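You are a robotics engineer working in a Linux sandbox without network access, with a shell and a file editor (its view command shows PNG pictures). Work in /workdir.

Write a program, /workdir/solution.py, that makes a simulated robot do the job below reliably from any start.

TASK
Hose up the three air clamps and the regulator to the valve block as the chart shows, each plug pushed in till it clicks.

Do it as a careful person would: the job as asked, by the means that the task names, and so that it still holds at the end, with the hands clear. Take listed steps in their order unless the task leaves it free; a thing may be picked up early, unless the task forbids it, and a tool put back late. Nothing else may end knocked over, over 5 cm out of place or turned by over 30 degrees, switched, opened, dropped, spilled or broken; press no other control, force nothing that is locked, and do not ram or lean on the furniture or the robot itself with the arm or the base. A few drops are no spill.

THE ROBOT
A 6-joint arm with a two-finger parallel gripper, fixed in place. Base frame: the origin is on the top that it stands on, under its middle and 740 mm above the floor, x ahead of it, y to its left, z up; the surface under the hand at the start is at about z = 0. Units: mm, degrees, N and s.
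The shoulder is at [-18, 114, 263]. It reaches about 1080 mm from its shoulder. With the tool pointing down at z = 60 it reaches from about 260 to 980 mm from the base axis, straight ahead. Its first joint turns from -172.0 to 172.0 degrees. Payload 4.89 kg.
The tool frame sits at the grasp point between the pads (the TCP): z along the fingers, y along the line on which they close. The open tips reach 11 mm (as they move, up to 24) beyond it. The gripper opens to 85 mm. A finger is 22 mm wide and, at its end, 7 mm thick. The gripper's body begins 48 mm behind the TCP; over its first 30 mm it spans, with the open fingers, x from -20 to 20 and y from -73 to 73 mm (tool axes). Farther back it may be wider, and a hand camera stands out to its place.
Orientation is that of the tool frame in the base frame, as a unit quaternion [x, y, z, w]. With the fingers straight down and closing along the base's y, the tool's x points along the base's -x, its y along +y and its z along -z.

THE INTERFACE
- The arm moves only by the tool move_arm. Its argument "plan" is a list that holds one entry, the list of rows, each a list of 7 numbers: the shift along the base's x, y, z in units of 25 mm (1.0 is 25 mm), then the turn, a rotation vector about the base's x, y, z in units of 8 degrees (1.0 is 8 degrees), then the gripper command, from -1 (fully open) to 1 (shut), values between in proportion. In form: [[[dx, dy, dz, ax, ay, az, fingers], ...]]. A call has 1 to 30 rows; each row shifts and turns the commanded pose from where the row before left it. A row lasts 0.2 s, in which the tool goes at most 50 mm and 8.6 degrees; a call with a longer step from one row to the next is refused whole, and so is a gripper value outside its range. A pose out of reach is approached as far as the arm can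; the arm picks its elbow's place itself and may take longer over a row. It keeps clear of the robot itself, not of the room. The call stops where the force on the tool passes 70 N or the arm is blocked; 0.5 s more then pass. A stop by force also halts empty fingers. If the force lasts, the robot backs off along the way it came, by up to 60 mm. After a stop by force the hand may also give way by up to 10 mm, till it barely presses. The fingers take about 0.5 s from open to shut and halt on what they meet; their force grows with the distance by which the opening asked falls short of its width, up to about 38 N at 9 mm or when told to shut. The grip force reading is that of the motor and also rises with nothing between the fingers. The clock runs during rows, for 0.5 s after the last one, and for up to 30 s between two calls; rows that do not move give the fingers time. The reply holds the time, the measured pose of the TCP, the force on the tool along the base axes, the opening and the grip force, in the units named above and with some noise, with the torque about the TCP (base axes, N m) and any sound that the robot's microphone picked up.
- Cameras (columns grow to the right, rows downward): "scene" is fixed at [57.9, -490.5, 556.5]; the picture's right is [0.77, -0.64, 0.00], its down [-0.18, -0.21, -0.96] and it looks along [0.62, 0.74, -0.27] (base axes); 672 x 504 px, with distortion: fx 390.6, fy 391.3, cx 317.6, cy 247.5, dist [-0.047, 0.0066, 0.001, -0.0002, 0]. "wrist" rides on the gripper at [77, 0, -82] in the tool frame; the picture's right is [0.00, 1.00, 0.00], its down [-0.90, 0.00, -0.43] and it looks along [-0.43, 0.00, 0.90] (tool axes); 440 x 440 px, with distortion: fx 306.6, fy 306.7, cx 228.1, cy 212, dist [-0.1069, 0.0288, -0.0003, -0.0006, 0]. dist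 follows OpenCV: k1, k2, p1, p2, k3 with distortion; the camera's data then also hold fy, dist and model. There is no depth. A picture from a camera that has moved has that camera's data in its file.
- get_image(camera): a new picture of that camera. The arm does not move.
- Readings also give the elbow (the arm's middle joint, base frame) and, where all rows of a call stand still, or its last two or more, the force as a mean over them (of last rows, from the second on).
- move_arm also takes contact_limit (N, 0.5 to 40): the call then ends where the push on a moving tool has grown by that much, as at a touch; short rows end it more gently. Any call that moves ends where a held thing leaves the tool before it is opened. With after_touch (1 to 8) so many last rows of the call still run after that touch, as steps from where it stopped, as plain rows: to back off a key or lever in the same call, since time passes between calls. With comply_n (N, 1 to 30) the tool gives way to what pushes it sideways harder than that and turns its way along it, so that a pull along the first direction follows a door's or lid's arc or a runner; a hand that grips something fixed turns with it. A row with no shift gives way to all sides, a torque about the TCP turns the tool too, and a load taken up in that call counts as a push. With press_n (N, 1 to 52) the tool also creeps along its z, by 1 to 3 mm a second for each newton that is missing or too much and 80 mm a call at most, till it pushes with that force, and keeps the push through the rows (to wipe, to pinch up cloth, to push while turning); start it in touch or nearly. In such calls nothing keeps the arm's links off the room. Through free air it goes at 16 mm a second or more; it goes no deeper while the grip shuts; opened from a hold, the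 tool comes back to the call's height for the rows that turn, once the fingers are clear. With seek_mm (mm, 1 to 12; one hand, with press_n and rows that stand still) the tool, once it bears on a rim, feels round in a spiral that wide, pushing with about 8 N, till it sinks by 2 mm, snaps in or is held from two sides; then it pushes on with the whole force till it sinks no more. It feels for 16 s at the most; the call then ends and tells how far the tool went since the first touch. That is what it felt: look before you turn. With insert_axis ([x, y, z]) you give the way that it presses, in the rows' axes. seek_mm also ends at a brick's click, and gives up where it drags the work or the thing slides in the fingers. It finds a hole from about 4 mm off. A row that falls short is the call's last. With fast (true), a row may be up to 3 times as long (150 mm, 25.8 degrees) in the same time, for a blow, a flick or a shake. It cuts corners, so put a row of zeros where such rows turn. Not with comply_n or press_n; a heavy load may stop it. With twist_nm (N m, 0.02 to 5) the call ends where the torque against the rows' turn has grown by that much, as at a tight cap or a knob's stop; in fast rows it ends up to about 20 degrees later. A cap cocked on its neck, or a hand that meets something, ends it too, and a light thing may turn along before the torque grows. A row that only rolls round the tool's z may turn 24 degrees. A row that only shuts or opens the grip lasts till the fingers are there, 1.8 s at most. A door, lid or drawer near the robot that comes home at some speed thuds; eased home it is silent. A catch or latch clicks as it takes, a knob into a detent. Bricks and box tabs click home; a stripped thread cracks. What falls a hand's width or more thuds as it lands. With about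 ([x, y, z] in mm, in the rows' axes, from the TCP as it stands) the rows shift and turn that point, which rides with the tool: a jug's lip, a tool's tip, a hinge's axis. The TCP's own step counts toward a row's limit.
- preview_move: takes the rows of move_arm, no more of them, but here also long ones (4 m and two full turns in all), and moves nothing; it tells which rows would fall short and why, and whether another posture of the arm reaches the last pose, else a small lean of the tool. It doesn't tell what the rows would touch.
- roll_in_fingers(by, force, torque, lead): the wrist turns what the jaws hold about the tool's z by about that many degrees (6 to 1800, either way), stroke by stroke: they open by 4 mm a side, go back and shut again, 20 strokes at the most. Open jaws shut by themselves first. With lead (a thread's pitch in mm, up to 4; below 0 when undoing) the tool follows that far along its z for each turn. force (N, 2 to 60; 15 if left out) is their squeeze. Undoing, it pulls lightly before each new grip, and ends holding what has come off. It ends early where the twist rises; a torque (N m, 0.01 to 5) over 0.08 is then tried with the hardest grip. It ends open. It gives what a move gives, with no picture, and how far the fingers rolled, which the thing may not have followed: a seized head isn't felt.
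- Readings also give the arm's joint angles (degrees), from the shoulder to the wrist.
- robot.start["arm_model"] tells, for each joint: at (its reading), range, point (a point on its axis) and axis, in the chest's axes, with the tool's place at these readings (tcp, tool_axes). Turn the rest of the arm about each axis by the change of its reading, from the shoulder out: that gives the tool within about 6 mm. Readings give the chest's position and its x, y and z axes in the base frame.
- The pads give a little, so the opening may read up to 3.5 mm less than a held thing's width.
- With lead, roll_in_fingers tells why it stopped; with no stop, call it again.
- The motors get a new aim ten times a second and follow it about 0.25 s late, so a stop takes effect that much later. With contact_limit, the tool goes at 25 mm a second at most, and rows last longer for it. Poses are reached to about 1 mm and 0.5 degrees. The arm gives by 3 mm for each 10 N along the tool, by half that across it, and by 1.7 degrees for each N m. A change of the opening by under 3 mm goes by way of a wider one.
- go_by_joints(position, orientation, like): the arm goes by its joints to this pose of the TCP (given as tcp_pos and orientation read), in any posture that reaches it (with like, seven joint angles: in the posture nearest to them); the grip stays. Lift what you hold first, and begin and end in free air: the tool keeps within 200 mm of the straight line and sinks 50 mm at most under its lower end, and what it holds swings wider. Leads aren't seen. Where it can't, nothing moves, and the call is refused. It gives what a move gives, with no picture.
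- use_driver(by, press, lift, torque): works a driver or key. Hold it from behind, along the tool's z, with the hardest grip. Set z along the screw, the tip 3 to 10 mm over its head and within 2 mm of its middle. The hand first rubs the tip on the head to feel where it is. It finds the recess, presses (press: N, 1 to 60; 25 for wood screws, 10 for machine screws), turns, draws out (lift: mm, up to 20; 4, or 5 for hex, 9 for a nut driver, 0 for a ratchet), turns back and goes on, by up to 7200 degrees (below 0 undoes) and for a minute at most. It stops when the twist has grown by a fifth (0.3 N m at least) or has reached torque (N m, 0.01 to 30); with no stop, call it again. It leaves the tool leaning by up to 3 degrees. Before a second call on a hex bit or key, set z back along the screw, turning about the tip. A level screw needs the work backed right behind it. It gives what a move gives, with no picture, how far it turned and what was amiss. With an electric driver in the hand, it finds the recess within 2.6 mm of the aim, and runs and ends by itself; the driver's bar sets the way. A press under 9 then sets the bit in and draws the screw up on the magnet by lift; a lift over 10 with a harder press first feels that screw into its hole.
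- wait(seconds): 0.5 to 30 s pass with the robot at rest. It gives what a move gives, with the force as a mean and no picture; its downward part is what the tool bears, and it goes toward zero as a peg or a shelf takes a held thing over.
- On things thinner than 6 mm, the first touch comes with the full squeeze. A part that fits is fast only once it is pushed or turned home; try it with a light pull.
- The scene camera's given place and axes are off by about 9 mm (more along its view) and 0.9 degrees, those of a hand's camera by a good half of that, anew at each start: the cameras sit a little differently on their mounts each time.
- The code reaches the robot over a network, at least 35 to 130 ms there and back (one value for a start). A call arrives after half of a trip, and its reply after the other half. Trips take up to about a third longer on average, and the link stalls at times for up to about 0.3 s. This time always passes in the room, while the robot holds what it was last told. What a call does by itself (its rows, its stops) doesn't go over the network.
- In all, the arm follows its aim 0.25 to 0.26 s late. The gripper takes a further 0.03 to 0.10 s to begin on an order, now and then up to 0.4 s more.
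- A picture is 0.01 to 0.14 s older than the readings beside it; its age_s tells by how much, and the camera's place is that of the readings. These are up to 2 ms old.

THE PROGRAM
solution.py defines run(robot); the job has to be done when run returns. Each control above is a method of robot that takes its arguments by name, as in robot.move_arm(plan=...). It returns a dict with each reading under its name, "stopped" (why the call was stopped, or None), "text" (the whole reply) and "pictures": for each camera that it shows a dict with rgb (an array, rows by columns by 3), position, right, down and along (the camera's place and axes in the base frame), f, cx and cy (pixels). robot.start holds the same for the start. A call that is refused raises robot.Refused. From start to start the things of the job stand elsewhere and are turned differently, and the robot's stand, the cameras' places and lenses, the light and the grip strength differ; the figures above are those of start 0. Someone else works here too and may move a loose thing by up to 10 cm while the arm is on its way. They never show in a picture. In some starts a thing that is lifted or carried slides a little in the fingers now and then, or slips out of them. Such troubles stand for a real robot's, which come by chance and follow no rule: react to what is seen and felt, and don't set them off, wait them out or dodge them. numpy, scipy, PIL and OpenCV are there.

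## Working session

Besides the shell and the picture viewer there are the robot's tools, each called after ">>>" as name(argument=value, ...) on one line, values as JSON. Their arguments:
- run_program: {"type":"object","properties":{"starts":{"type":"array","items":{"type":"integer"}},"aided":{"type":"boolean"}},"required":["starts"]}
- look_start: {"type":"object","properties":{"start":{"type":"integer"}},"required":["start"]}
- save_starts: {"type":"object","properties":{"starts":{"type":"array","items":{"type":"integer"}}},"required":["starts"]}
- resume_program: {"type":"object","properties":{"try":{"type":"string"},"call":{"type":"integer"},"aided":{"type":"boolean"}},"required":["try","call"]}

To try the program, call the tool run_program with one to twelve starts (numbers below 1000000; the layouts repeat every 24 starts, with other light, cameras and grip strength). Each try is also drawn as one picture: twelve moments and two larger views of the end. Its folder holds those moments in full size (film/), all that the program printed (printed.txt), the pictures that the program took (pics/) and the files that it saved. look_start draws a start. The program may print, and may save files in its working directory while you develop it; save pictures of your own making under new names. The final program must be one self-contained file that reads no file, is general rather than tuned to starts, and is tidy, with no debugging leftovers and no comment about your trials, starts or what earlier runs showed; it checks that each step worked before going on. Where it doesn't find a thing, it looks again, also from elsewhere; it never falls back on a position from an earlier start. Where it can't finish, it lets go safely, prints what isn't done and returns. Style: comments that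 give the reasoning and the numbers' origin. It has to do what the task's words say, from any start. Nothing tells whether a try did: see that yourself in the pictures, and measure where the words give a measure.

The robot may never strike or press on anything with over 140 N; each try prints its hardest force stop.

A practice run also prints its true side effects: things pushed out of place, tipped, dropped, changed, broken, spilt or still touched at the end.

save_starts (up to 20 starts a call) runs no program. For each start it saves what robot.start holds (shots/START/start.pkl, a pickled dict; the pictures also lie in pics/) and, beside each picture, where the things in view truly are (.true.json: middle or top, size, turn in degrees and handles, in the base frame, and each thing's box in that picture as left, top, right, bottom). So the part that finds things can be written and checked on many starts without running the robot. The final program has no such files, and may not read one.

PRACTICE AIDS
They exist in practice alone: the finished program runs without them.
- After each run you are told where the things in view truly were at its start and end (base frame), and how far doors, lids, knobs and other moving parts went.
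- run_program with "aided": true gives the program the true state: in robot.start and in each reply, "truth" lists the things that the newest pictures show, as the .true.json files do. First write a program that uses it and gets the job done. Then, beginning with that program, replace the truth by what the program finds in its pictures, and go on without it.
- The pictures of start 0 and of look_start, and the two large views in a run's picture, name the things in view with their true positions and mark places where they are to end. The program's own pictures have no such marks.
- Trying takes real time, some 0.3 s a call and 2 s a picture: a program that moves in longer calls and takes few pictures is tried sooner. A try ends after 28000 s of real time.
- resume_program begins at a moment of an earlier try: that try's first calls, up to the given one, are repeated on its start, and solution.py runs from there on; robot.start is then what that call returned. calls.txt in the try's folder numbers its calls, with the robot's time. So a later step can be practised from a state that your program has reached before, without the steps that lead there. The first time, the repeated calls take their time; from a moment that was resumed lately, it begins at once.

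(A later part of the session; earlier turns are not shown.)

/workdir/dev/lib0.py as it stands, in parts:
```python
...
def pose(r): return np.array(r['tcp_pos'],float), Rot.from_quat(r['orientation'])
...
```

>>> run_program(starts=[6])

```text
start 6: the program ran to its end; ended at 57 s after 52 calls; force stops 0; side effects: none; picture: runs/007_start6/film.png
truly, at the start (base frame, mm): red air hose middle [195.0, -299.0, 4.0]; red hose plug middle [158.0, -176.0, 8.0], turned 6.0 degrees; red hose plug middle [204.0, -171.0, 8.0], turned 6.0 degrees; blue air hose middle [334.0, -353.0, 4.0]; blue hose plug middle [334.0, -224.0, 8.0], turned -10.0 degrees; blue hose plug middle [380.0, -232.0, 8.0], turned -10.0 degrees; yellow air hose middle [471.0, -336.0, 4.0]; yellow hose plug middle [430.0, -214.0, 8.0], turned 8.0 degrees; yellow hose plug middle [476.0, -207.0, 8.0], turned 8.0 degrees; blue air hose middle [591.0, -310.0, 7.0]; blue hose plug middle [540.0, -190.0, 8.0], turned 14.0 degrees; blue hose plug middle [584.0, -183.0, 8.0], turned 14.0 degrees; yellow air hose middle [654.0, -344.0, 6.0]; yellow hose plug middle [654.0, -217.0, 8.0], turned -12.0 degrees; yellow hose plug middle [703.0, -223.0, 8.0], turned -12.0 degrees; blue air hose middle [796.0, -364.0, 4.0]
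truly, at the end (base frame, mm): red air hose middle [195.0, -299.0, 4.0]; red hose plug middle [204.0, -171.0, 8.0], turned 6.0 degrees; blue air hose middle [334.0, -353.0, 4.0]; blue hose plug middle [334.0, -224.0, 8.0], turned -10.0 degrees; blue hose plug middle [380.0, -232.0, 8.0], turned -10.0 degrees; yellow air hose middle [471.0, -336.0, 4.0]; yellow hose plug middle [430.0, -214.0, 8.0], turned 8.0 degrees; yellow hose plug middle [476.0, -207.0, 8.0], turned 8.0 degrees; blue air hose middle [591.0, -310.0, 7.0]; blue hose plug middle [540.0, -190.0, 8.0], turned 14.0 degrees; blue hose plug middle [584.0, -183.0, 8.0], turned 14.0 degrees; yellow air hose middle [654.0, -344.0, 6.0]; yellow hose plug middle [654.0, -217.0, 8.0], turned -12.0 degrees; yellow hose plug middle [703.0, -223.0, 8.0], turned -12.0 degrees; blue air hose middle [796.0, -364.0, 4.0]; blue hose plug middle [760.0, -240.0, 8.0], turned 6.0 degrees
.55  0.6 ] [ 0.08  0.21 -0.09] 17.7
 [0. 5. 0.] [0. 0. 0.] 1 0 -> [ 0.1  -1.05  1.2 ] [ 0.08  0.21 -0.09] 18.4
 [0. 5. 0.] [0. 0. 0.] 1 0 -> [ 0.2  -1.05  1.4 ] [0.08 0.15 0.06] 19.2
 [0. 5. 0.] [0. 0. 0.] 1 0 -> [ 0.3  -0.95  0.7 ] [0.08 0.15 0.06] 19.9
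 [0. 5. 0.] [0. 0. 0.] 1 0 -> [ 0.4  -1.05  0.7 ] [ 0.15  0.14 -0.12] 20.6
 [ 0. -5.  0.] [0. 0. 0.] 5 2 -> [ 0.5  -0.15  0.9 ] [ 0.15  0.14 -0.12] 22.6
 [ 0. -5.  0.] [0. 0. 0.] 5 2 -> [ 0.9  -0.65  0.5 ] [ 0.15  0.14 -0.12] 24.5
 [ 0. -5.  0.] [0. 0. 0.] 5 2 -> [ 0.5  -0.45  0.  ] [ 0.15  0.14 -0.12] 26.5
 [ 0. -5.  0.] [0. 0. 0.] 5 2 -> [ 0.4   0.15 -0.1 ] [ 0.15  0.14 -0.12] 28.4
 [100.   0.   0.] [0. 0. 0.] 3 0 -> [-0.8  -1.75 -1.2 ] [0.15 0.37 0.16] 29.6
 [0. 0. 0.] [0. 0. 0.] 1 0 -> [-1.3  -2.05 -1.1 ] [ 0.18  0.11 -0.04] 30.3
 [0.   0.05 0.  ] [0. 0. 0.] 1 0 -> [-0.2 -2.1 -1.2] [ 0.18  0.11 -0.04] 31.1
 [100.   0.   0.] [0. 0. 0.] 3 0 -> [ 0.2 -0.7 -0.6] [0.08 0.3  0.12] 32.2
 [0. 0. 0.] [0. 0. 0.] 1 0 -> [-0.4 -1.1 -0.5] [0.23 0.15 0.06] 32.9
 [0.   0.05 0.  ] [0. 0. 0.] 1 0 -> [-0.4  -1.15 -0.5 ] [0.23 0.15 0.06] 33.7
 [100.   0.   0.] [0. 0. 0.] 3 0 -> [-0.4  -2.05 -0.7 ] [0.23 0.15 0.06] 35.6
 [0. 0. 0.] [0. 0. 0.] 1 0 -> [-0.4  -1.95 -0.8 ] [0.23 0.15 0.06] 37.0
 [0.   0.05 0.  ] [0. 0. 0.] 1 0 -> [-0.3 -1.1 -0.8] [0.23 0.15 0.06] 37.8
 [100.   0.   0.] [0. 0. 0.] 3 0 -> [ 0.7 -1.3  0.2] [-0.03  0.26  0.02] 38.9
 [0. 0. 0.] [0. 0. 0.] 1 0 -> [ 0.6 -1.3  0. ] [ 0.15  0.14 -0.12] 39.7
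 [0.   0.05 0.  ] [0. 0. 0.] 1 0 -> [ 0.6  -1.35  0.  ] [ 0.15  0.14 -0.12] 40.4
 [-100.    0.    0.] [0. 0. 0.] 10 0 -> [-0.6  -0.25  1.2 ] [ 0.26  0.03 -0.07] 43.0
 [-100.    0.    0.] [0. 0. 0.] 10 0 -> [-0.1  -0.35  0.4 ] [ 0.26  0.03 -0.07] 45.5
 [-100.    0.    0.] [0. 0. 0.] 10 0 -> [0.   0.05 0.2 ] [ 0.08  0.06 -0.15] 48.0
 [-100.    0.    0.] [0. 0. 0.] 10 0 -> [ 0.7   0.25 -0.3 ] [ 0.08  0.06 -0.15] 50.6
 [0. 0. 0.] [0. 0. 5.] 1 0 -> [ 0.7  -0.45 -0.2 ] [ 0.1   0.1  -0.14] 51.3
 [0. 0. 0.] [0. 0. 5.] 1 0 -> [-0.2   0.25 -0.2 ] [ 0.05 -0.02 -0.18] 52.1
 [0. 0. 0.] [0. 0. 5.] 1 0 -> [ 0.5  -0.45  0.3 ] [ 0.12  0.02 -0.14] 52.8
 [0. 0. 0.] [0. 0. 5.] 1 0 -> [ 0.2  -0.25  0.3 ] [ 0.13 -0.16  0.03] 53.6
 [ 0.  0. -5.] [0. 0. 0.] 1 0 -> [ 0.1  -0.55  0.  ] [ 0.13 -0.16  0.03] 54.3
 [ 0.  0. -5.] [0. 0. 0.] 1 0 -> [ 0.3  -0.85  0.7 ] [ 0.13 -0.16  0.03] 55.0
 [ 0.  0. -5.] [0. 0. 0.] 1 0 -> [-0.5  -1.05  1.1 ] [ 0.13 -0.16  0.03] 55.8
 [ 0.  0. -5.] [0. 0. 0.] 1 0 -> [-0.5  -0.25  0.4 ] [ 0.13 -0.16  0.03] 56.5
```

```bash
cd /workdir; cat runs/007_start6/printed.txt
```

```text
 [ 146.4  267.7 -231.5] [ 35.18  35.18 -84.92] 15 0 -> [-1.1 -0.8  1.7] [ 0.23  0.36 -0.03] 3.6
 [0. 0. 0.] [0. 0. 0.] 1 0 -> [-0.9 -0.9  1.6] [ 0.26  0.18 -0.01] 4.3
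 [0. 0. 0.] [0. 0. 0.] 1 0 -> [-0.9 -0.9  1.6] [ 0.26  0.18 -0.01] 5.1
 [0. 0. 0.] [0. 0. 0.] 1 0 -> [-0.9 -0.9  1.6] [ 0.26  0.18 -0.01] 5.8
 [0.   0.05 0.  ] [0. 0. 0.] 1 0 -> [ 0.2  -0.75  1.8 ] [ 0.26  0.18 -0.01] 6.6
 [0.   0.05 0.  ] [0. 0. 0.] 1 0 -> [ 0.1 -0.8  1.8] [ 0.26  0.18 -0.01] 7.3
 [0.   0.05 0.  ] [0. 0. 0.] 1 0 -> [ 0.1  -0.85  1.8 ] [ 0.26  0.18 -0.01] 8.1
 [0.   0.05 0.  ] [0. 0. 0.] 1 0 -> [ 0.2 -1.   0.7] [ 0.26  0.18 -0.01] 8.8
 [0.   0.05 0.  ] [0. 0. 0.] 1 0 -> [ 0.2  -1.05  0.8 ] [ 0.26  0.18 -0.01] 9.5
 [0.  0.3 0. ] [0. 0. 0.] 1 0 -> [ 0.2  -1.35  0.8 ] [ 0.26  0.18 -0.01] 10.3
 [0.  0.3 0. ] [0. 0. 0.] 1 0 -> [ 1.   -1.85  0.8 ] [ 0.26  0.18 -0.01] 11.0
 [0.  0.3 0. ] [0. 0. 0.] 1 0 -> [ 1.   -1.05  0.4 ] [ 0.26  0.18 -0.01] 11.8
 [0.  0.3 0. ] [0. 0. 0.] 1 0 -> [ 0.9  -1.35  0.4 ] [ 0.26  0.18 -0.01] 12.5
 [0.  0.3 0. ] [0. 0. 0.] 1 0 -> [ 0.9  -1.65  0.4 ] [ 0.26  0.18 -0.01] 13.2
 [0. 1. 0.] [0. 0. 0.] 1 0 -> [ 1.1  -1.65  0.8 ] [ 0.26  0.18 -0.01] 14.0
 [0. 1. 0.] [0. 0. 0.] 1 0 -> [ 1.1  -0.95  0.5 ] [ 0.26  0.18 -0.01] 14.7
 [0. 1. 0.] [0. 0. 0.] 1 0 -> [ 1.1  -0.85  0.5 ] [ 0.26  0.18 -0.01] 15.5
 [0. 1. 0.] [0. 0. 0.] 1 0 -> [ 1.2  -0.85  0.4 ] [ 0.26  0.18 -0.01] 16.2
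 [0. 1. 0.] [0. 0. 0.] 1 0 -> [ 1.2  -0.95  0.5 ] [ 0.26  0.18 -0.01] 16.9
 [0. 5. 0.] [0. 0. 0.] 1 0 -> [ 0.2  -0.55  0.6 ] [ 0.08  0.21 -0.09] 17.7
 [0. 5. 0.] [0. 0. 0.] 1 0 -> [ 0.1  -1.05  1.2 ] [ 0.08  0.21 -0.09] 18.4
 [0. 5. 0.] [0. 0. 0.] 1 0 -> [ 0.2  -1.05  1.4 ] [0.08 0.15 0.06] 19.2
 [0. 5. 0.] [0. 0. 0.] 1 0 -> [ 0.3  -0.95  0.7 ] [0.08 0.15 0.06] 19.9
 [0. 5. 0.] [0. 0. 0.] 1 0 -> [ 0.4  -1.05  0.7 ] [ 0.15  0.14 -0.12] 20.6
 [ 0. -5.  0.] [0. 0. 0.] 5 2 -> [ 0.5  -0.15  0.9 ] [ 0.15  0.14 -0.12] 22.6
 [ 0. -5.  0.] [0. 0. 0.] 5 2 -> [ 0.9  -0.65  0.5 ] [ 0.15  0.14 -0.12] 24.5
 [ 0. -5.  0.] [0. 0. 0.] 5 2 -> [ 0.5  -0.45  0.  ] [ 0.15  0.14 -0.12] 26.5
 [ 0. -5.  0.] [0. 0. 0.] 5 2 -> [ 0.4   0.15 -0.1 ] [ 0.15  0.14 -0.12] 28.4
 [100.   0.   0.] [0. 0. 0.] 3 0 -> [-0.8  -1.75 -1.2 ] [0.15 0.37 0.16] 29.6
 [0. 0. 0.] [0. 0. 0.] 1 0 -> [-1.3  -2.05 -1.1 ] [ 0.18  0.11 -0.04] 30.3
 [0.   0.05 0.  ] [0. 0. 0.] 1 0 -> [-0.2 -2.1 -1.2] [ 0.18  0.11 -0.04] 31.1
 [100.   0.   0.] [0. 0. 0.] 3 0 -> [ 0.2 -0.7 -0.6] [0.08 0.3  0.12] 32.2
 [0. 0. 0.] [0. 0. 0.] 1 0 -> [-0.4 -1.1 -0.5] [0.23 0.15 0.06] 32.9
 [0.   0.05 0.  ] [0. 0. 0.] 1 0 -> [-0.4  -1.15 -0.5 ] [0.23 0.15 0.06] 33.7
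 [100.   0.   0.] [0. 0. 0.] 3 0 -> [-0.4  -2.05 -0.7 ] [0.23 0.15 0.06] 35.6
 [0. 0. 0.] [0. 0. 0.] 1 0 -> [-0.4  -1.95 -0.8 ] [0.23 0.15 0.06] 37.0
 [0.   0.05 0.  ] [0. 0. 0.] 1 0 -> [-0.3 -1.1 -0.8] [0.23 0.15 0.06] 37.8
 [100.   0.   0.] [0. 0. 0.] 3 0 -> [ 0.7 -1.3  0.2] [-0.03  0.26  0.02] 38.9
 [0. 0. 0.] [0. 0. 0.] 1 0 -> [ 0.6 -1.3  0. ] [ 0.15  0.14 -0.12] 39.7
 [0.   0.05 0.  ] [0. 0. 0.] 1 0 -> [ 0.6  -1.35  0.  ] [ 0.15  0.14 -0.12] 40.4
 [-100.    0.    0.] [0. 0. 0.] 10 0 -> [-0.6  -0.25  1.2 ] [ 0.26  0.03 -0.07] 43.0
 [-100.    0.    0.] [0. 0. 0.] 10 0 -> [-0.1  -0.35  0.4 ] [ 0.26  0.03 -0.07] 45.5
 [-100.    0.    0.] [0. 0. 0.] 10 0 -> [0.   0.05 0.2 ] [ 0.08  0.06 -0.15] 48.0
 [-100.    0.    0.] [0. 0. 0.] 10 0 -> [ 0.7   0.25 -0.3 ] [ 0.08  0.06 -0.15] 50.6
 [0. 0. 0.] [0. 0. 5.] 1 0 -> [ 0.7  -0.45 -0.2 ] [ 0.1   0.1  -0.14] 51.3
 [0. 0. 0.] [0. 0. 5.] 1 0 -> [-0.2   0.25 -0.2 ] [ 0.05 -0.02 -0.18] 52.1
 [0. 0. 0.] [0. 0. 5.] 1 0 -> [ 0.5  -0.45  0.3 ] [ 0.12  0.02 -0.14] 52.8
 [0. 0. 0.] [0. 0. 5.] 1 0 -> [ 0.2  -0.25  0.3 ] [ 0.13 -0.16  0.03] 53.6
 [ 0.  0. -5.] [0. 0. 0.] 1 0 -> [ 0.1  -0.55  0.  ] [ 0.13 -0.16  0.03] 54.3
 [ 0.  0. -5.] [0. 0. 0.] 1 0 -> [ 0.3  -0.85  0.7 ] [ 0.13 -0.16  0.03] 55.0
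 [ 0.  0. -5.] [0. 0. 0.] 1 0 -> [-0.5  -1.05  1.1 ] [ 0.13 -0.16  0.03] 55.8
 [ 0.  0. -5.] [0. 0. 0.] 1 0 -> [-0.5  -0.25  0.4 ] [ 0.13 -0.16  0.03] 56.5
```

```bash
cd /workdir; ls . dev runs; cat runs/006_start6/calls.txt | tail -n 25 | tr '\n' ';'
```

```text
.:
dev
pics
runs
shots
solution.py
start0

dev:
__pycache__
ba0.py
lib0.py
m1.png
m2.png
mont.py
z.png

runs:
002_start1
004_start6
005_start6
006_start6
007_start6
14 13.6 s get_image;15 15.0 s move_arm;16 15.0 s get_image;17 15.8 s move_arm;18 15.8 s get_image;19 15.9 s get_image;20 17.0 s move_arm;21 18.2 s move_arm;22 19.3 s move_arm;23 20.5 s move_arm;24 21.6 s move_arm;25 22.8 s move_arm;26 23.9 s move_arm;27 25.2 s move_arm;28 26.3 s move_arm;29 27.5 s move_arm;30 28.6 s move_arm;31 29.8 s move_arm;32 29.8 s get_image;33 31.6 s move_arm;34 31.6 s get_image;35 33.4 s move_arm;36 34.9 s move_arm;37 35.0 s get_image;38 35.0 s get_image;
```

```bash
cd /workdir; cat > solution.py <<'E'
import sys; sys.path.insert(0,'/workdir/dev')
from lib0 import *
def run(robot):
    P,R=pose(robot.start); last=robot.start
    def mv(d,n=1,hold=0,**kw):
        nonlocal last
        d=np.array(d,float)
        last=robot.move_arm(plan=[[list(d/n/25)+[0,0,0,1]]*n+[[0]*6+[1]]*hold],**kw)
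        return pose(last)[0]
    base=np.array([337.0,-158.7,67.5])
    for off in [(0,0),(0,1),(0,2),(0,3),(0,4),(0,-1),(0,-2),(0,-3),(0,-4),(1.5,0),(3,0),(-1.5,0),(-3,0)]:
        t=base+[off[0],0,off[1]]
        for i in range(3):
            p=pose(last)[0]
            if np.linalg.norm((t-p)[[0,2]])<0.4: break
            mv((t-p)*(1 if i==0 else 0.7))
        p0=pose(last)[0]
        p=mv([0,14,0],n=7,hold=2,contact_limit=6)
        print(off,p0-base,p-base,last['ft_force'],last['wrist_torque'],last['stopped'] and last['stopped'][:18],[l for l in last['text'].split('\n') if 'heard' in l or 'mean' in l])
        mv([0,p0[1]-p[1],0],n=2)
    robot.get_image(camera='wrist')
    t=base+[0,3,3.5]; mv(t-pose(last)[0]); print(pose(last)[0]-base)
    mv([0,0,0],n=30,press_n=20,seek_mm=5,insert_axis=[0,1,0]); print(last['text'])
    robot.get_image(camera='wrist')
    for k in range(4):
        mv([0,-1.5,0],hold=2); print(pose(last)[0]-base,last['ft_force'],[l for l in last['text'].split('\n') if 'heard' in l or 'mean' in l])
    robot.get_image(camera='wrist')
E
```

```text
(no output)
```

>>> resume_program(try="006_start6", call=17)

```text
start 6: the program ran to its end; ended at 80 s after 59 calls; force stops 0; side effects: hose blue a is still touched; picture: runs/008_start6/film.png
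truly, at the start (base frame, mm): red air hose middle [195.0, -299.0, 4.0]; red hose plug middle [158.0, -176.0, 8.0], turned 6.0 degrees; red hose plug middle [204.0, -171.0, 8.0], turned 6.0 degrees; blue air hose middle [334.0, -353.0, 4.0]; blue hose plug middle [334.0, -224.0, 8.0], turned -10.0 degrees; blue hose plug middle [380.0, -232.0, 8.0], turned -10.0 degrees; yellow air hose middle [471.0, -336.0, 4.0]; yellow hose plug middle [430.0, -214.0, 8.0], turned 8.0 degrees; yellow hose plug middle [476.0, -207.0, 8.0], turned 8.0 degrees; blue air hose middle [591.0, -310.0, 7.0]; blue hose plug middle [540.0, -190.0, 8.0], turned 14.0 degrees; blue hose plug middle [584.0, -183.0, 8.0], turned 14.0 degrees; yellow air hose middle [654.0, -344.0, 6.0]; yellow hose plug middle [654.0, -217.0, 8.0], turned -12.0 degrees; yellow hose plug middle [703.0, -223.0, 8.0], turned -12.0 degrees; blue air hose middle [796.0, -364.0, 4.0]
truly, at the end (base frame, mm): red air hose middle [195.0, -299.0, 4.0]; red hose plug middle [158.0, -176.0, 8.0], turned 6.0 degrees; red hose plug middle [204.0, -171.0, 8.0], turned 6.0 degrees; blue air hose middle [352.0, -252.0, 19.0]; blue hose plug middle [337.0, -121.0, 50.0], turned 0.0 degrees; blue hose plug middle [414.0, -137.0, 8.0], turned -16.0 degrees; yellow air hose middle [471.0, -336.0, 4.0]; yellow hose plug middle [430.0, -214.0, 8.0], turned 8.0 degrees; yellow hose plug middle [476.0, -207.0, 8.0], turned 8.0 degrees; blue air hose middle [591.0, -310.0, 7.0]; blue hose plug middle [540.0, -190.0, 8.0], turned 14.0 degrees; blue hose plug middle [584.0, -183.0, 8.0], turned 14.0 degrees; yellow air hose middle [654.0, -344.0, 6.0]; yellow hose plug middle [654.0, -217.0, 8.0], turned -12.0 degrees; yellow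 hose plug middle [703.0, -223.0, 8.0], turned -12.0 degrees; blue air hose middle [796.0, -364.0, 4.0]
(0, 0) [ 0.1 -0.4  0.2] [-0.6 12.8 -0.3] [0.1, -3.8, 0.0] [-0.05, 0.0, -0.02] None ['mean force: [0.3, -3.16, -1.26]']
(0, 1) [-0.1 -0.7  1.1] [-0.1  8.   0. ] [0.7, 0.3, -0.5] [0.0, 0.01, 0.03] stopped in row 7:  []
(0, 2) [-0.4  0.1  2.3] [-0.2  5.4  2. ] [0.6, -0.2, -0.5] [-0.02, 0.01, 0.0] stopped in row 6:  []
(0, 3) [0.3 0.6 3. ] [0.6 5.3 2.9] [0.0, -0.7, -0.2] [-0.03, -0.01, 0.02] stopped in row 6:  []
(0, 4) [-0.4  0.   4. ] [0.7 5.3 4.9] [-0.5, -1.7, -0.5] [-0.01, 0.02, -0.01] stopped in row 6:  []
(0, -1) [ 0.  -0.1 -1.2] [-0.6  7.2 -0.7] [0.7, -0.3, 0.5] [0.06, 0.0, 0.01] stopped in row 6:  []
(0, -2) [ 0.2  0.  -2. ] [ 0.4  6.  -1.8] [-0.5, 0.1, 0.5] [0.04, 0.03, -0.03] stopped in row 6:  []
(0, -3) [-0.9 -0.2 -2.7] [ 0.   5.2 -2.7] [0.1, -0.8, 0.2] [-0.02, -0.01, 0.01] stopped in row 5:  []
(0, -4) [-0.1  0.4 -4. ] [-0.2  5.4 -4.1] [0.6, -1.7, 0.6] [-0.03, -0.01, 0.05] stopped in row 6:  []
(1.5, 0) [ 1.5 -0.1  0.3] [2.7 5.6 0.4] [-0.8, -0.7, -0.5] [0.0, 0.03, -0.01] stopped in row 6:  []
(3, 0) [ 2.8 -1.   0.2] [2.9 5.2 0.7] [0.0, -1.0, -0.6] [-0.01, -0.01, -0.03] stopped in row 6:  []
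(-1.5, 0) [-1.3  0.1 -0.5] [-1.1  7.8 -0.4] [3.5, -0.2, -0.7] [0.06, -0.05, -0.14] stopped in row 6:  []
(-3, 0) [-2.9  0.   0.3] [-3.4  5.2  0.2] [-0.1, -0.7, -0.2] [0.02, 0.04, 0.01] stopped in row 5:  []
[-0.2  2.8  2.4]
clock: 75.2
tcp_pos: [336.9, -136.4, 68.9]
orientation: [0.662, 0.661, 0.251, -0.249]
ft_force: [-0.3, -1.5, -0.5]
mean force: [-0.25, -8.01, -0.51]
wrist_torque: [0.03, 0.0, -0.03]
opening: 17.2
grasp_force: 42.7
joint angles: [-66.3, 18.4, 0.0, 135.8, 115.4, 74.5, 18.3]
elbow: [121.5, -118.8, 666.3]
joints allow a turn about the tool's z of: [150.0, -190.0]
the tool went since the first touch: [0.0, 16.8, -1.9]
chest position: [-0.0, 0.1, 263.0]
chest axes: [[1.0, 0.0, 0.0], [0.0, 1.0, 0.0], [0.0, 0.0, 1.0]]
heard: snap
stopped in row 25: it sank and bears again, or is held from two sides; the commanded pose is now the measured one
[-0.1 22.3  1.2] [0.1, 2.3, 0.9] ['mean force: [0.22, 2.59, 0.09]']
[ 0.  22.1  1. ] [-1.4, 7.3, 1.3] ['mean force: [-1.93, 7.18, 1.2]']
[-0.1 21.6  1. ] [-2.6, 9.6, -1.2] ['mean force: [-1.99, 8.91, -1.43]']
[-0.1 19.9  1. ] [-0.1, 9.4, 1.8] ['mean force: [0.63, 8.72, 2.09]']
```

```bash
cd /workdir; tail -n 9 runs/008_start6/calls.txt; cat > solution.py <<'E'
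import sys; sys.path.insert(0,'/workdir/dev')
from lib0 import *
def run(robot):
    last=robot.start; base=np.array([337.0,-158.7,67.5])
    def mv(d,n=1,hold=0,**kw):
        nonlocal last
        d=np.array(d,float)
        last=robot.move_arm(plan=[[list(d/n/25)+[0,0,0,1]]*n+[[0]*6+[1]]*hold],**kw)
        print(d,pose(last)[0]-base,last.get('mean force'),last.get('heard'),last['opening'],[ (t['centre'],t['tilt']) for t in last['truth']['things'] if t['name']=='blue hose plug'][:1] if isinstance(last['truth'],dict) else [ (t['centre'],t['tilt']) for t in last['truth'] if t['name']=='blue hose plug'][:1])
    print(last.keys())
    for k in range(12):
        mv([0,-1.0,0],hold=2)
    robot.get_image(camera='wrist')
    for k in range(13):
        mv([0,1.5,0],hold=2)
    robot.get_image(camera='wrist')
    print(last.keys())
E
```

```text
68 68.9 s get_image
69 69.7 s move_arm
70 75.2 s move_arm
71 75.2 s get_image
72 76.3 s move_arm
73 77.5 s move_arm
74 78.6 s move_arm
75 79.8 s move_arm
76 79.8 s get_image
```

>>> resume_program(try="008_start6", call=53, aided=true)

```text
start 6: the program ran to its end; ended at 82 s after 27 calls; force stops 0; side effects: hose blue a is still touched; picture: runs/009_start6/film.png
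truly, at the start (base frame, mm): red air hose middle [195.0, -299.0, 4.0]; red hose plug middle [158.0, -176.0, 8.0], turned 6.0 degrees; red hose plug middle [204.0, -171.0, 8.0], turned 6.0 degrees; blue air hose middle [334.0, -353.0, 4.0]; blue hose plug middle [334.0, -224.0, 8.0], turned -10.0 degrees; blue hose plug middle [380.0, -232.0, 8.0], turned -10.0 degrees; yellow air hose middle [471.0, -336.0, 4.0]; yellow hose plug middle [430.0, -214.0, 8.0], turned 8.0 degrees; yellow hose plug middle [476.0, -207.0, 8.0], turned 8.0 degrees; blue air hose middle [591.0, -310.0, 7.0]; blue hose plug middle [540.0, -190.0, 8.0], turned 14.0 degrees; blue hose plug middle [584.0, -183.0, 8.0], turned 14.0 degrees; yellow air hose middle [654.0, -344.0, 6.0]; yellow hose plug middle [654.0, -217.0, 8.0], turned -12.0 degrees; yellow hose plug middle [703.0, -223.0, 8.0], turned -12.0 degrees; blue air hose middle [796.0, -364.0, 4.0]
truly, at the end (base frame, mm): red air hose middle [195.0, -299.0, 4.0]; red hose plug middle [158.0, -176.0, 8.0], turned 6.0 degrees; red hose plug middle [204.0, -171.0, 8.0], turned 6.0 degrees; blue air hose middle [356.0, -264.0, 16.0]; blue hose plug middle [337.0, -135.0, 46.0], turned 0.0 degrees; blue hose plug middle [410.0, -145.0, 8.0], turned -11.0 degrees; yellow air hose middle [471.0, -336.0, 4.0]; yellow hose plug middle [430.0, -214.0, 8.0], turned 8.0 degrees; yellow hose plug middle [476.0, -207.0, 8.0], turned 8.0 degrees; blue air hose middle [591.0, -310.0, 7.0]; blue hose plug middle [540.0, -190.0, 8.0], turned 14.0 degrees; blue hose plug middle [584.0, -183.0, 8.0], turned 14.0 degrees; yellow air hose middle [654.0, -344.0, 6.0]; yellow hose plug middle [654.0, -217.0, 8.0], turned -12.0 degrees; yellow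 hose plug middle [703.0, -223.0, 8.0], turned -12.0 degrees; blue air hose middle [796.0, -364.0, 4.0]
42] None 17.2 [([337.0, -141.0, 46.0], 90)]
[ 0. -1.  0.] [-0.1 -1.3 -4.5] [-0.15, -0.27, -0.31] None 17.2 [([337.0, -142.0, 46.0], 90)]
[ 0. -1.  0.] [-0.2 -2.7 -4.1] [0.03, 0.04, -0.48] None 17.2 [([337.0, -143.0, 46.0], 90)]
[ 0. -1.  0.] [-0.2 -2.7 -4. ] [0.24, -0.02, 0.04] None 17.2 [([337.0, -143.0, 46.0], 90)]
[ 0. -1.  0.] [-0.2 -3.7 -4. ] [0.02, 0.11, -0.09] None 17.2 [([337.0, -144.0, 46.0], 90)]
[ 0. -1.  0.] [ 1.  -5.3 -4.2] [-0.06, 0.01, 0.07] None 17.2 [([338.0, -146.0, 46.0], 90)]
[ 0. -1.  0.] [-0.1 -6.5 -3.1] [0.1, 0.29, -0.29] None 17.2 [([337.0, -147.0, 47.0], 90)]
[ 0. -1.  0.] [-0.3 -7.9 -3.5] [-0.14, 0.06, -0.83] None 17.2 [([337.0, -148.0, 47.0], 90)]
[ 0. -1.  0.] [-0.2 -9.  -3.4] [0.11, -0.05, -0.15] None 17.2 [([337.0, -149.0, 47.0], 90)]
[ 0. -1.  0.] [ 0.  -9.8 -3.5] [0.2, -0.12, -0.41] None 17.2 [([337.0, -150.0, 47.0], 90)]
[ 0. -1.  0.] [  0.  -10.7  -3.6] [0.22, 0.02, -0.19] None 17.2 [([337.0, -151.0, 46.0], 90)]
[ 0. -1.  0.] [  0.  -10.7  -3.6] [0.07, 0.1, -0.53] None 17.2 [([337.0, -151.0, 46.0], 90)]
[0.  1.5 0. ] [-0.2 -9.7 -3.8] [0.18, 0.09, -0.21] None 17.2 [([337.0, -150.0, 46.0], 90)]
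[0.  1.5 0. ] [-0.1 -8.2 -3.6] [0.09, -0.03, -0.14] None 17.2 [([337.0, -148.0, 46.0], 90)]
[0.  1.5 0. ] [-0.2 -7.  -4. ] [0.11, -0.11, 0.0] None 17.2 [([337.0, -147.0, 46.0], 90)]
[0.  1.5 0. ] [-0.3 -6.1 -4.1] [0.12, 0.28, -0.13] None 17.2 [([337.0, -146.0, 46.0], 90)]
[0.  1.5 0. ] [ 0.8 -3.8 -4.1] [-0.51, -0.22, -0.55] None 17.2 [([338.0, -144.0, 46.0], 90)]
[0.  1.5 0. ] [ 0.8 -1.9 -3.9] [0.28, -0.16, -0.24] None 17.2 [([338.0, -142.0, 46.0], 90)]
[0.  1.5 0. ] [ 0.7 -0.5 -4.1] [0.31, 0.24, -0.19] None 17.2 [([338.0, -141.0, 46.0], 90)]
[0.  1.5 0. ] [ 0.9  0.7 -4.2] [0.07, -0.17, -0.46] None 17.2 [([338.0, -140.0, 46.0], 90)]
[0.  1.5 0. ] [ 0.1  2.5 -4.2] [0.03, -0.2, 0.01] None 17.2 [([337.0, -138.0, 46.0], 90)]
[0.  1.5 0. ] [ 0.2  3.4 -4.3] [-0.37, 0.02, -0.29] None 17.2 [([337.0, -137.0, 46.0], 90)]
[0.  1.5 0. ] [ 0.2  5.2 -3.3] [-0.31, -0.54, -0.26] None 17.2 [([337.0, -135.0, 47.0], 90)]
[0.  1.5 0. ] [ 0.5  5.4 -4. ] [-0.16, -2.88, 0.16] None 17.2 [([337.0, -135.0, 46.0], 90)]
[0.  1.5 0. ] [ 0.2  5.5 -3.7] [1.68, -7.4, -0.35] None 17.2 [([337.0, -135.0, 46.0], 90)]
dict_keys(['stopped', 'text', 'clock', 'tcp_pos', 'orientation', 'ft_force', 'mean force', 'wrist_torque', 'opening', 'grasp_force', 'joint angles', 'elbow', "joints allow a turn about the tool's z of", 'chest position', 'chest axes', 'truth', 'pictures'])
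```

>>> resume_program(try="008_start6", call=70, aided=true)

```text
start 6: the program ran to its end; ended at 103 s after 27 calls; force stops 0; side effects: hose blue a is still touched; picture: runs/010_start6/film.png
truly, at the start (base frame, mm): red air hose middle [195.0, -299.0, 4.0]; red hose plug middle [158.0, -176.0, 8.0], turned 6.0 degrees; red hose plug middle [204.0, -171.0, 8.0], turned 6.0 degrees; blue air hose middle [334.0, -353.0, 4.0]; blue hose plug middle [334.0, -224.0, 8.0], turned -10.0 degrees; blue hose plug middle [380.0, -232.0, 8.0], turned -10.0 degrees; yellow air hose middle [471.0, -336.0, 4.0]; yellow hose plug middle [430.0, -214.0, 8.0], turned 8.0 degrees; yellow hose plug middle [476.0, -207.0, 8.0], turned 8.0 degrees; blue air hose middle [591.0, -310.0, 7.0]; blue hose plug middle [540.0, -190.0, 8.0], turned 14.0 degrees; blue hose plug middle [584.0, -183.0, 8.0], turned 14.0 degrees; yellow air hose middle [654.0, -344.0, 6.0]; yellow hose plug middle [654.0, -217.0, 8.0], turned -12.0 degrees; yellow hose plug middle [703.0, -223.0, 8.0], turned -12.0 degrees; blue air hose middle [796.0, -364.0, 4.0]
truly, at the end (base frame, mm): red air hose middle [195.0, -299.0, 4.0]; red hose plug middle [158.0, -176.0, 8.0], turned 6.0 degrees; red hose plug middle [204.0, -171.0, 8.0], turned 6.0 degrees; blue air hose middle [352.0, -251.0, 22.0]; blue hose plug middle [337.0, -119.0, 51.0], turned 0.0 degrees; blue hose plug middle [414.0, -137.0, 8.0], turned -14.0 degrees; yellow air hose middle [471.0, -336.0, 4.0]; yellow hose plug middle [430.0, -214.0, 8.0], turned 8.0 degrees; yellow hose plug middle [476.0, -207.0, 8.0], turned 8.0 degrees; blue air hose middle [591.0, -310.0, 7.0]; blue hose plug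 middle [540.0, -190.0, 8.0], turned 14.0 degrees; blue hose plug middle [584.0, -183.0, 8.0], turned 14.0 degrees; yellow air hose middle [654.0, -344.0, 6.0]; yellow hose plug middle [654.0, -217.0, 8.0], turned -12.0 degrees; yellow hose plug middle [703.0, -223.0, 8.0], turned -12.0 degrees; blue air hose middle [796.0, -364.0, 4.0]
6, 0.53] None 17.0 [([337.0, -119.0, 51.0], 89)]
[ 0. -1.  0.] [ 0.6 21.9  0.8] [-2.03, 4.08, 0.79] None 17.0 [([337.0, -119.0, 50.0], 89)]
[ 0. -1.  0.] [ 0.6 21.9  0.8] [-2.2, 4.32, 1.38] None 17.0 [([337.0, -119.0, 50.0], 89)]
[ 0. -1.  0.] [ 0.4 21.8  0.7] [0.92, 7.0, 1.62] None 17.0 [([337.0, -119.0, 50.0], 89)]
[ 0. -1.  0.] [ 0.2 20.6  0.9] [1.89, 9.29, 2.54] None 17.0 [([337.0, -120.0, 50.0], 89)]
[ 0. -1.  0.] [ 0.2 20.6  0.9] [1.64, 9.01, 1.97] None 17.0 [([337.0, -120.0, 50.0], 89)]
[ 0. -1.  0.] [ 0.3 19.2  0.8] [1.92, 8.59, -0.92] None 17.0 [([337.0, -122.0, 50.0], 89)]
[ 0. -1.  0.] [ 0.1 18.2  0.6] [2.17, 8.88, -1.37] None 17.0 [([337.0, -123.0, 50.0], 89)]
[ 0. -1.  0.] [ 0.4 14.7  1. ] [0.77, 2.98, 1.04] None 17.0 [([337.0, -127.0, 50.0], 89)]
[ 0. -1.  0.] [ 0.4 14.2  1. ] [0.55, 3.21, 1.32] None 17.0 [([337.0, -127.0, 50.0], 89)]
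[ 0. -1.  0.] [ 0.4 12.7  1. ] [0.36, 3.04, 1.46] None 17.0 [([337.0, -129.0, 50.0], 89)]
[ 0. -1.  0.] [ 0.2 10.4  1.2] [0.8, 0.67, 1.04] pop 17.0 [([337.0, -131.0, 51.0], 89)]
[0.  1.5 0. ] [ 0.2 10.7  1.4] [0.18, -2.25, -0.12] None 17.0 [([337.0, -131.0, 51.0], 88)]
[0.  1.5 0. ] [ 0.5 11.8  1.6] [-0.01, -4.07, -0.53] None 17.0 [([337.0, -129.0, 51.0], 88)]
[0.  1.5 0. ] [ 0.3 13.4  1.6] [-0.07, -3.1, -1.05] None 17.0 [([337.0, -128.0, 51.0], 88)]
[0.  1.5 0. ] [ 0.2 14.5  1.3] [0.13, -2.94, -0.63] None 17.0 [([337.0, -127.0, 51.0], 88)]
[0.  1.5 0. ] [ 0.3 16.2  1.5] [-0.39, -5.23, -1.04] None 17.0 [([337.0, -125.0, 51.0], 88)]
[0.  1.5 0. ] [ 0.3 16.7  1.5] [-0.96, -7.3, -1.5] None 17.0 [([337.0, -125.0, 51.0], 88)]
[0.  1.5 0. ] [ 0.3 17.3  1.7] [-0.94, -9.32, -2.2] None 17.0 [([337.0, -124.0, 51.0], 88)]
[0.  1.5 0. ] [ 0.5 17.8  1.7] [-1.56, -11.79, -3.02] None 17.0 [([337.0, -124.0, 51.0], 88)]
[0.  1.5 0. ] [ 0.3 19.3  1.5] [-2.22, -13.53, 0.26] None 17.0 [([337.0, -122.0, 51.0], 88)]
[0.  1.5 0. ] [ 0.4 20.9  1.4] [-1.33, -10.89, 0.59] None 17.0 [([337.0, -121.0, 51.0], 88)]
[0.  1.5 0. ] [ 0.2 22.3  1.5] [-1.32, -10.88, 0.69] snap 17.0 [([337.0, -119.0, 51.0], 88)]
[0.  1.5 0. ] [ 0.2 22.5  1.8] [-1.87, -15.31, -3.1] None 17.0 [([337.0, -119.0, 51.0], 88)]
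[0.  1.5 0. ] [ 0.2 22.6  1.9] [-2.78, -20.8, -4.47] None 17.0 [([337.0, -119.0, 51.0], 88)]
dict_keys(['stopped', 'text', 'clock', 'tcp_pos', 'orientation', 'ft_force', 'mean force', 'wrist_torque', 'opening', 'grasp_force', 'joint angles', 'elbow', "joints allow a turn about the tool's z of", 'chest position', 'chest axes', 'truth', 'pictures'])
```

```bash
cd /workdir; cat runs/010_start6/printed.txt | cut -c1-150
```

```text
dict_keys(['stopped', 'text', 'clock', 'tcp_pos', 'orientation', 'ft_force', 'mean force', 'wrist_torque', 'opening', 'grasp_force', 'joint angles', '
[ 0. -1.  0.] [ 0.4 22.   0.9] [-0.23, 3.06, 0.53] None 17.0 [([337.0, -119.0, 51.0], 89)]
[ 0. -1.  0.] [ 0.6 21.9  0.8] [-2.03, 4.08, 0.79] None 17.0 [([337.0, -119.0, 50.0], 89)]
[ 0. -1.  0.] [ 0.6 21.9  0.8] [-2.2, 4.32, 1.38] None 17.0 [([337.0, -119.0, 50.0], 89)]
[ 0. -1.  0.] [ 0.4 21.8  0.7] [0.92, 7.0, 1.62] None 17.0 [([337.0, -119.0, 50.0], 89)]
[ 0. -1.  0.] [ 0.2 20.6  0.9] [1.89, 9.29, 2.54] None 17.0 [([337.0, -120.0, 50.0], 89)]
[ 0. -1.  0.] [ 0.2 20.6  0.9] [1.64, 9.01, 1.97] None 17.0 [([337.0, -120.0, 50.0], 89)]
[ 0. -1.  0.] [ 0.3 19.2  0.8] [1.92, 8.59, -0.92] None 17.0 [([337.0, -122.0, 50.0], 89)]
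[ 0. -1.  0.] [ 0.1 18.2  0.6] [2.17, 8.88, -1.37] None 17.0 [([337.0, -123.0, 50.0], 89)]
[ 0. -1.  0.] [ 0.4 14.7  1. ] [0.77, 2.98, 1.04] None 17.0 [([337.0, -127.0, 50.0], 89)]
[ 0. -1.  0.] [ 0.4 14.2  1. ] [0.55, 3.21, 1.32] None 17.0 [([337.0, -127.0, 50.0], 89)]
[ 0. -1.  0.] [ 0.4 12.7  1. ] [0.36, 3.04, 1.46] None 17.0 [([337.0, -129.0, 50.0], 89)]
[ 0. -1.  0.] [ 0.2 10.4  1.2] [0.8, 0.67, 1.04] pop 17.0 [([337.0, -131.0, 51.0], 89)]
[0.  1.5 0. ] [ 0.2 10.7  1.4] [0.18, -2.25, -0.12] None 17.0 [([337.0, -131.0, 51.0], 88)]
[0.  1.5 0. ] [ 0.5 11.8  1.6] [-0.01, -4.07, -0.53] None 17.0 [([337.0, -129.0, 51.0], 88)]
[0.  1.5 0. ] [ 0.3 13.4  1.6] [-0.07, -3.1, -1.05] None 17.0 [([337.0, -128.0, 51.0], 88)]
[0.  1.5 0. ] [ 0.2 14.5  1.3] [0.13, -2.94, -0.63] None 17.0 [([337.0, -127.0, 51.0], 88)]
[0.  1.5 0. ] [ 0.3 16.2  1.5] [-0.39, -5.23, -1.04] None 17.0 [([337.0, -125.0, 51.0], 88)]
[0.  1.5 0. ] [ 0.3 16.7  1.5] [-0.96, -7.3, -1.5] None 17.0 [([337.0, -125.0, 51.0], 88)]
[0.  1.5 0. ] [ 0.3 17.3  1.7] [-0.94, -9.32, -2.2] None 17.0 [([337.0, -124.0, 51.0], 88)]
[0.  1.5 0. ] [ 0.5 17.8  1.7] [-1.56, -11.79, -3.02] None 17.0 [([337.0, -124.0, 51.0], 88)]
[0.  1.5 0. ] [ 0.3 19.3  1.5] [-2.22, -13.53, 0.26] None 17.0 [([337.0, -122.0, 51.0], 88)]
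[0.  1.5 0. ] [ 0.4 20.9  1.4] [-1.33, -10.89, 0.59] None 17.0 [([337.0, -121.0, 51.0], 88)]
[0.  1.5 0. ] [ 0.2 22.3  1.5] [-1.32, -10.88, 0.69] snap 17.0 [([337.0, -119.0, 51.0], 88)]
[0.  1.5 0. ] [ 0.2 22.5  1.8] [-1.87, -15.31, -3.1] None 17.0 [([337.0, -119.0, 51.0], 88)]
[0.  1.5 0. ] [ 0.2 22.6  1.9] [-2.78, -20.8, -4.47] None 17.0 [([337.0, -119.0, 51.0], 88)]
dict_keys(['stopped', 'text', 'clock', 'tcp_pos', 'orientation', 'ft_force', 'mean force', 'wrist_torque', 'opening', 'grasp_force', 'joint angles', '
```

```bash
cd /workdir; cat > dev/col.py <<'E'
import pickle,json,cv2,numpy as np,sys
sys.path.insert(0,'dev'); from mont import mont
np.set_printoptions(precision=2,suppress=True,linewidth=200)
for s in [s for s in range(24) if s!=4]+[28]:
    d=pickle.load(open(f'shots/{s}/start.pkl','rb'))
    line=f'{s:2d} '
    for cam in ('wrist','scene'):
        p=d['pictures'][cam]; rgb=p['rgb']
        t=json.load(open(f'shots/{s}/pics/000_{cam}.true.json'))['things']
        K=np.array([[p['f'],0,p['cx']],[0,p['fy'],p['cy']],[0,0,1]]);R=np.array([p['right'],p['down'],p['along']])
        for c in ('red','blue','yellow'):
            v=[]
            for x in t:
                if x['name']==c+' hose plug' and 'box' in x:
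                    l,tp,r,b=x['box']; patch=rgb[max(tp,0):b,max(l,0):r].reshape(-1,3).astype(float)
                    if len(patch)<20: continue
                    sat=patch.max(1)-patch.min(1); v.append(np.median(patch[sat>=np.percentile(sat,85)],0))
            line+=f'{c[0]}{np.median(v,0).astype(int) if v else "[           ]"} '
        if cam=='wrist':
            f=rgb.reshape(-1,3).astype(float); f=f[f.sum(1)>170]; line+=f'bg{np.median(f,0).astype(int)} | '
    print(line)
E
python3 dev/col.py
```

```text
 0 r[233 110  96] b[ 89 123 184] y[237 186  58] bg[113 109  95] | r[217  74  61] b[ 62 105 175] y[236 206  81] 
 1 r[           ] b[ 74 108 173] y[224 182  61] bg[95 97 86] | r[187  67  59] b[ 55  91 155] y[203 165  44] 
 2 r[183  78  70] b[ 67 107 171] y[211 178  54] bg[86 94 82] | r[228  89  77] b[ 74 131 214] y[235 207  67] 
 3 r[161  78  72] b[           ] y[198 165  47] bg[ 98 101  95] | r[205  72  61] b[ 79 116 178] y[230 189  71] 
 5 r[202  96  85] b[ 74 112 174] y[212 178  57] bg[90 95 84] | r[183  65  54] b[ 80 114 165] y[213 182  79] 
 6 r[           ] b[ 78 140 227] y[242 218  69] bg[78 79 69] | r[178  56  46] b[ 70 123 203] y[251 215  58] 
 7 r[           ] b[ 72 108 176] y[217 184  71] bg[118 119 108] | r[179  73  68] b[ 74 113 181] y[219 186  69] 
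 8 r[208  94  86] b[108 112  94] y[198 167  49] bg[86 90 80] | r[219  83  75] b[ 74 123 204] y[216 187  68] 
 9 r[155  69  68] b[ 75 111 187] y[204 176  72] bg[91 99 98] | r[171  56  51] b[ 56  90 154] y[197 172  76] 
10 r[           ] b[ 50  82 143] y[171 145  61] bg[86 93 87] | r[170  63  56] b[ 47  88 157] y[190 160  47] 
11 r[           ] b[ 73 104 161] y[210 173  65] bg[ 96 100  90] | r[252  90  74] b[ 88 144 231] y[254 234  68] 
12 r[196  82  72] b[ 74 111 175] y[229 190  60] bg[85 89 76] | r[194  62  51] b[ 57  95 156] y[220 188  71] 
13 r[           ] b[ 82 113 163] y[234 187  60] bg[101  97  81] | r[184  59  49] b[ 68 115 189] y[254 211  57] 
14 r[219  99  89] b[ 73 109 173] y[226 186  60] bg[106 107  96] | r[207  73  62] b[ 74 101 154] y[248 198  80] 
15 r[178  84  80] b[ 69 113 188] y[201 185  74] bg[86 99 95] | r[203  77  67] b[ 72 112 177] y[235 197  74] 
16 r[117  82  76] b[ 88 129 182] y[103 108  88] bg[87 88 81] | r[210  85  77] b[ 72 110 173] y[233 203  80] 
17 r[           ] b[ 80 111 171] y[219 179  70] bg[97 97 86] | r[152  46  36] b[ 46  73 119] y[195 145  40] 
18 r[           ] b[ 68 100 162] y[212 169  54] bg[92 94 82] | r[154  47  40] b[ 47  86 150] y[192 159  39] 
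19 r[167  60  52] b[ 71 114 187] y[229 189  56] bg[ 95 100  92] | r[179  57  49] b[ 53  97 168] y[210 176  46] 
20 r[142  50  40] b[ 77 110 169] y[239 187  61] bg[151 138 116] | r[204  74  64] b[ 70 112 179] y[237 193  55] 
21 r[           ] b[ 79 115 185] y[222 181  57] bg[110 111 102] | r[166  59  51] b[ 51  97 167] y[204 178  46] 
22 r[172  63  54] b[ 56  91 148] y[196 154  40] bg[84 85 75] | r[140  45  37] b[ 46  84 143] y[187 156  36] 
23 r[94 96 89] b[           ] y[           ] bg[69 67 61] | r[210  81  72] b[ 76 116 187] y[211 184  67] 
28 r[225  95  87] b[ 96 145 218] y[233 208  97] bg[84 86 80] | r[193  74  68] b[ 68 108 180] y[217 185  75] 
```

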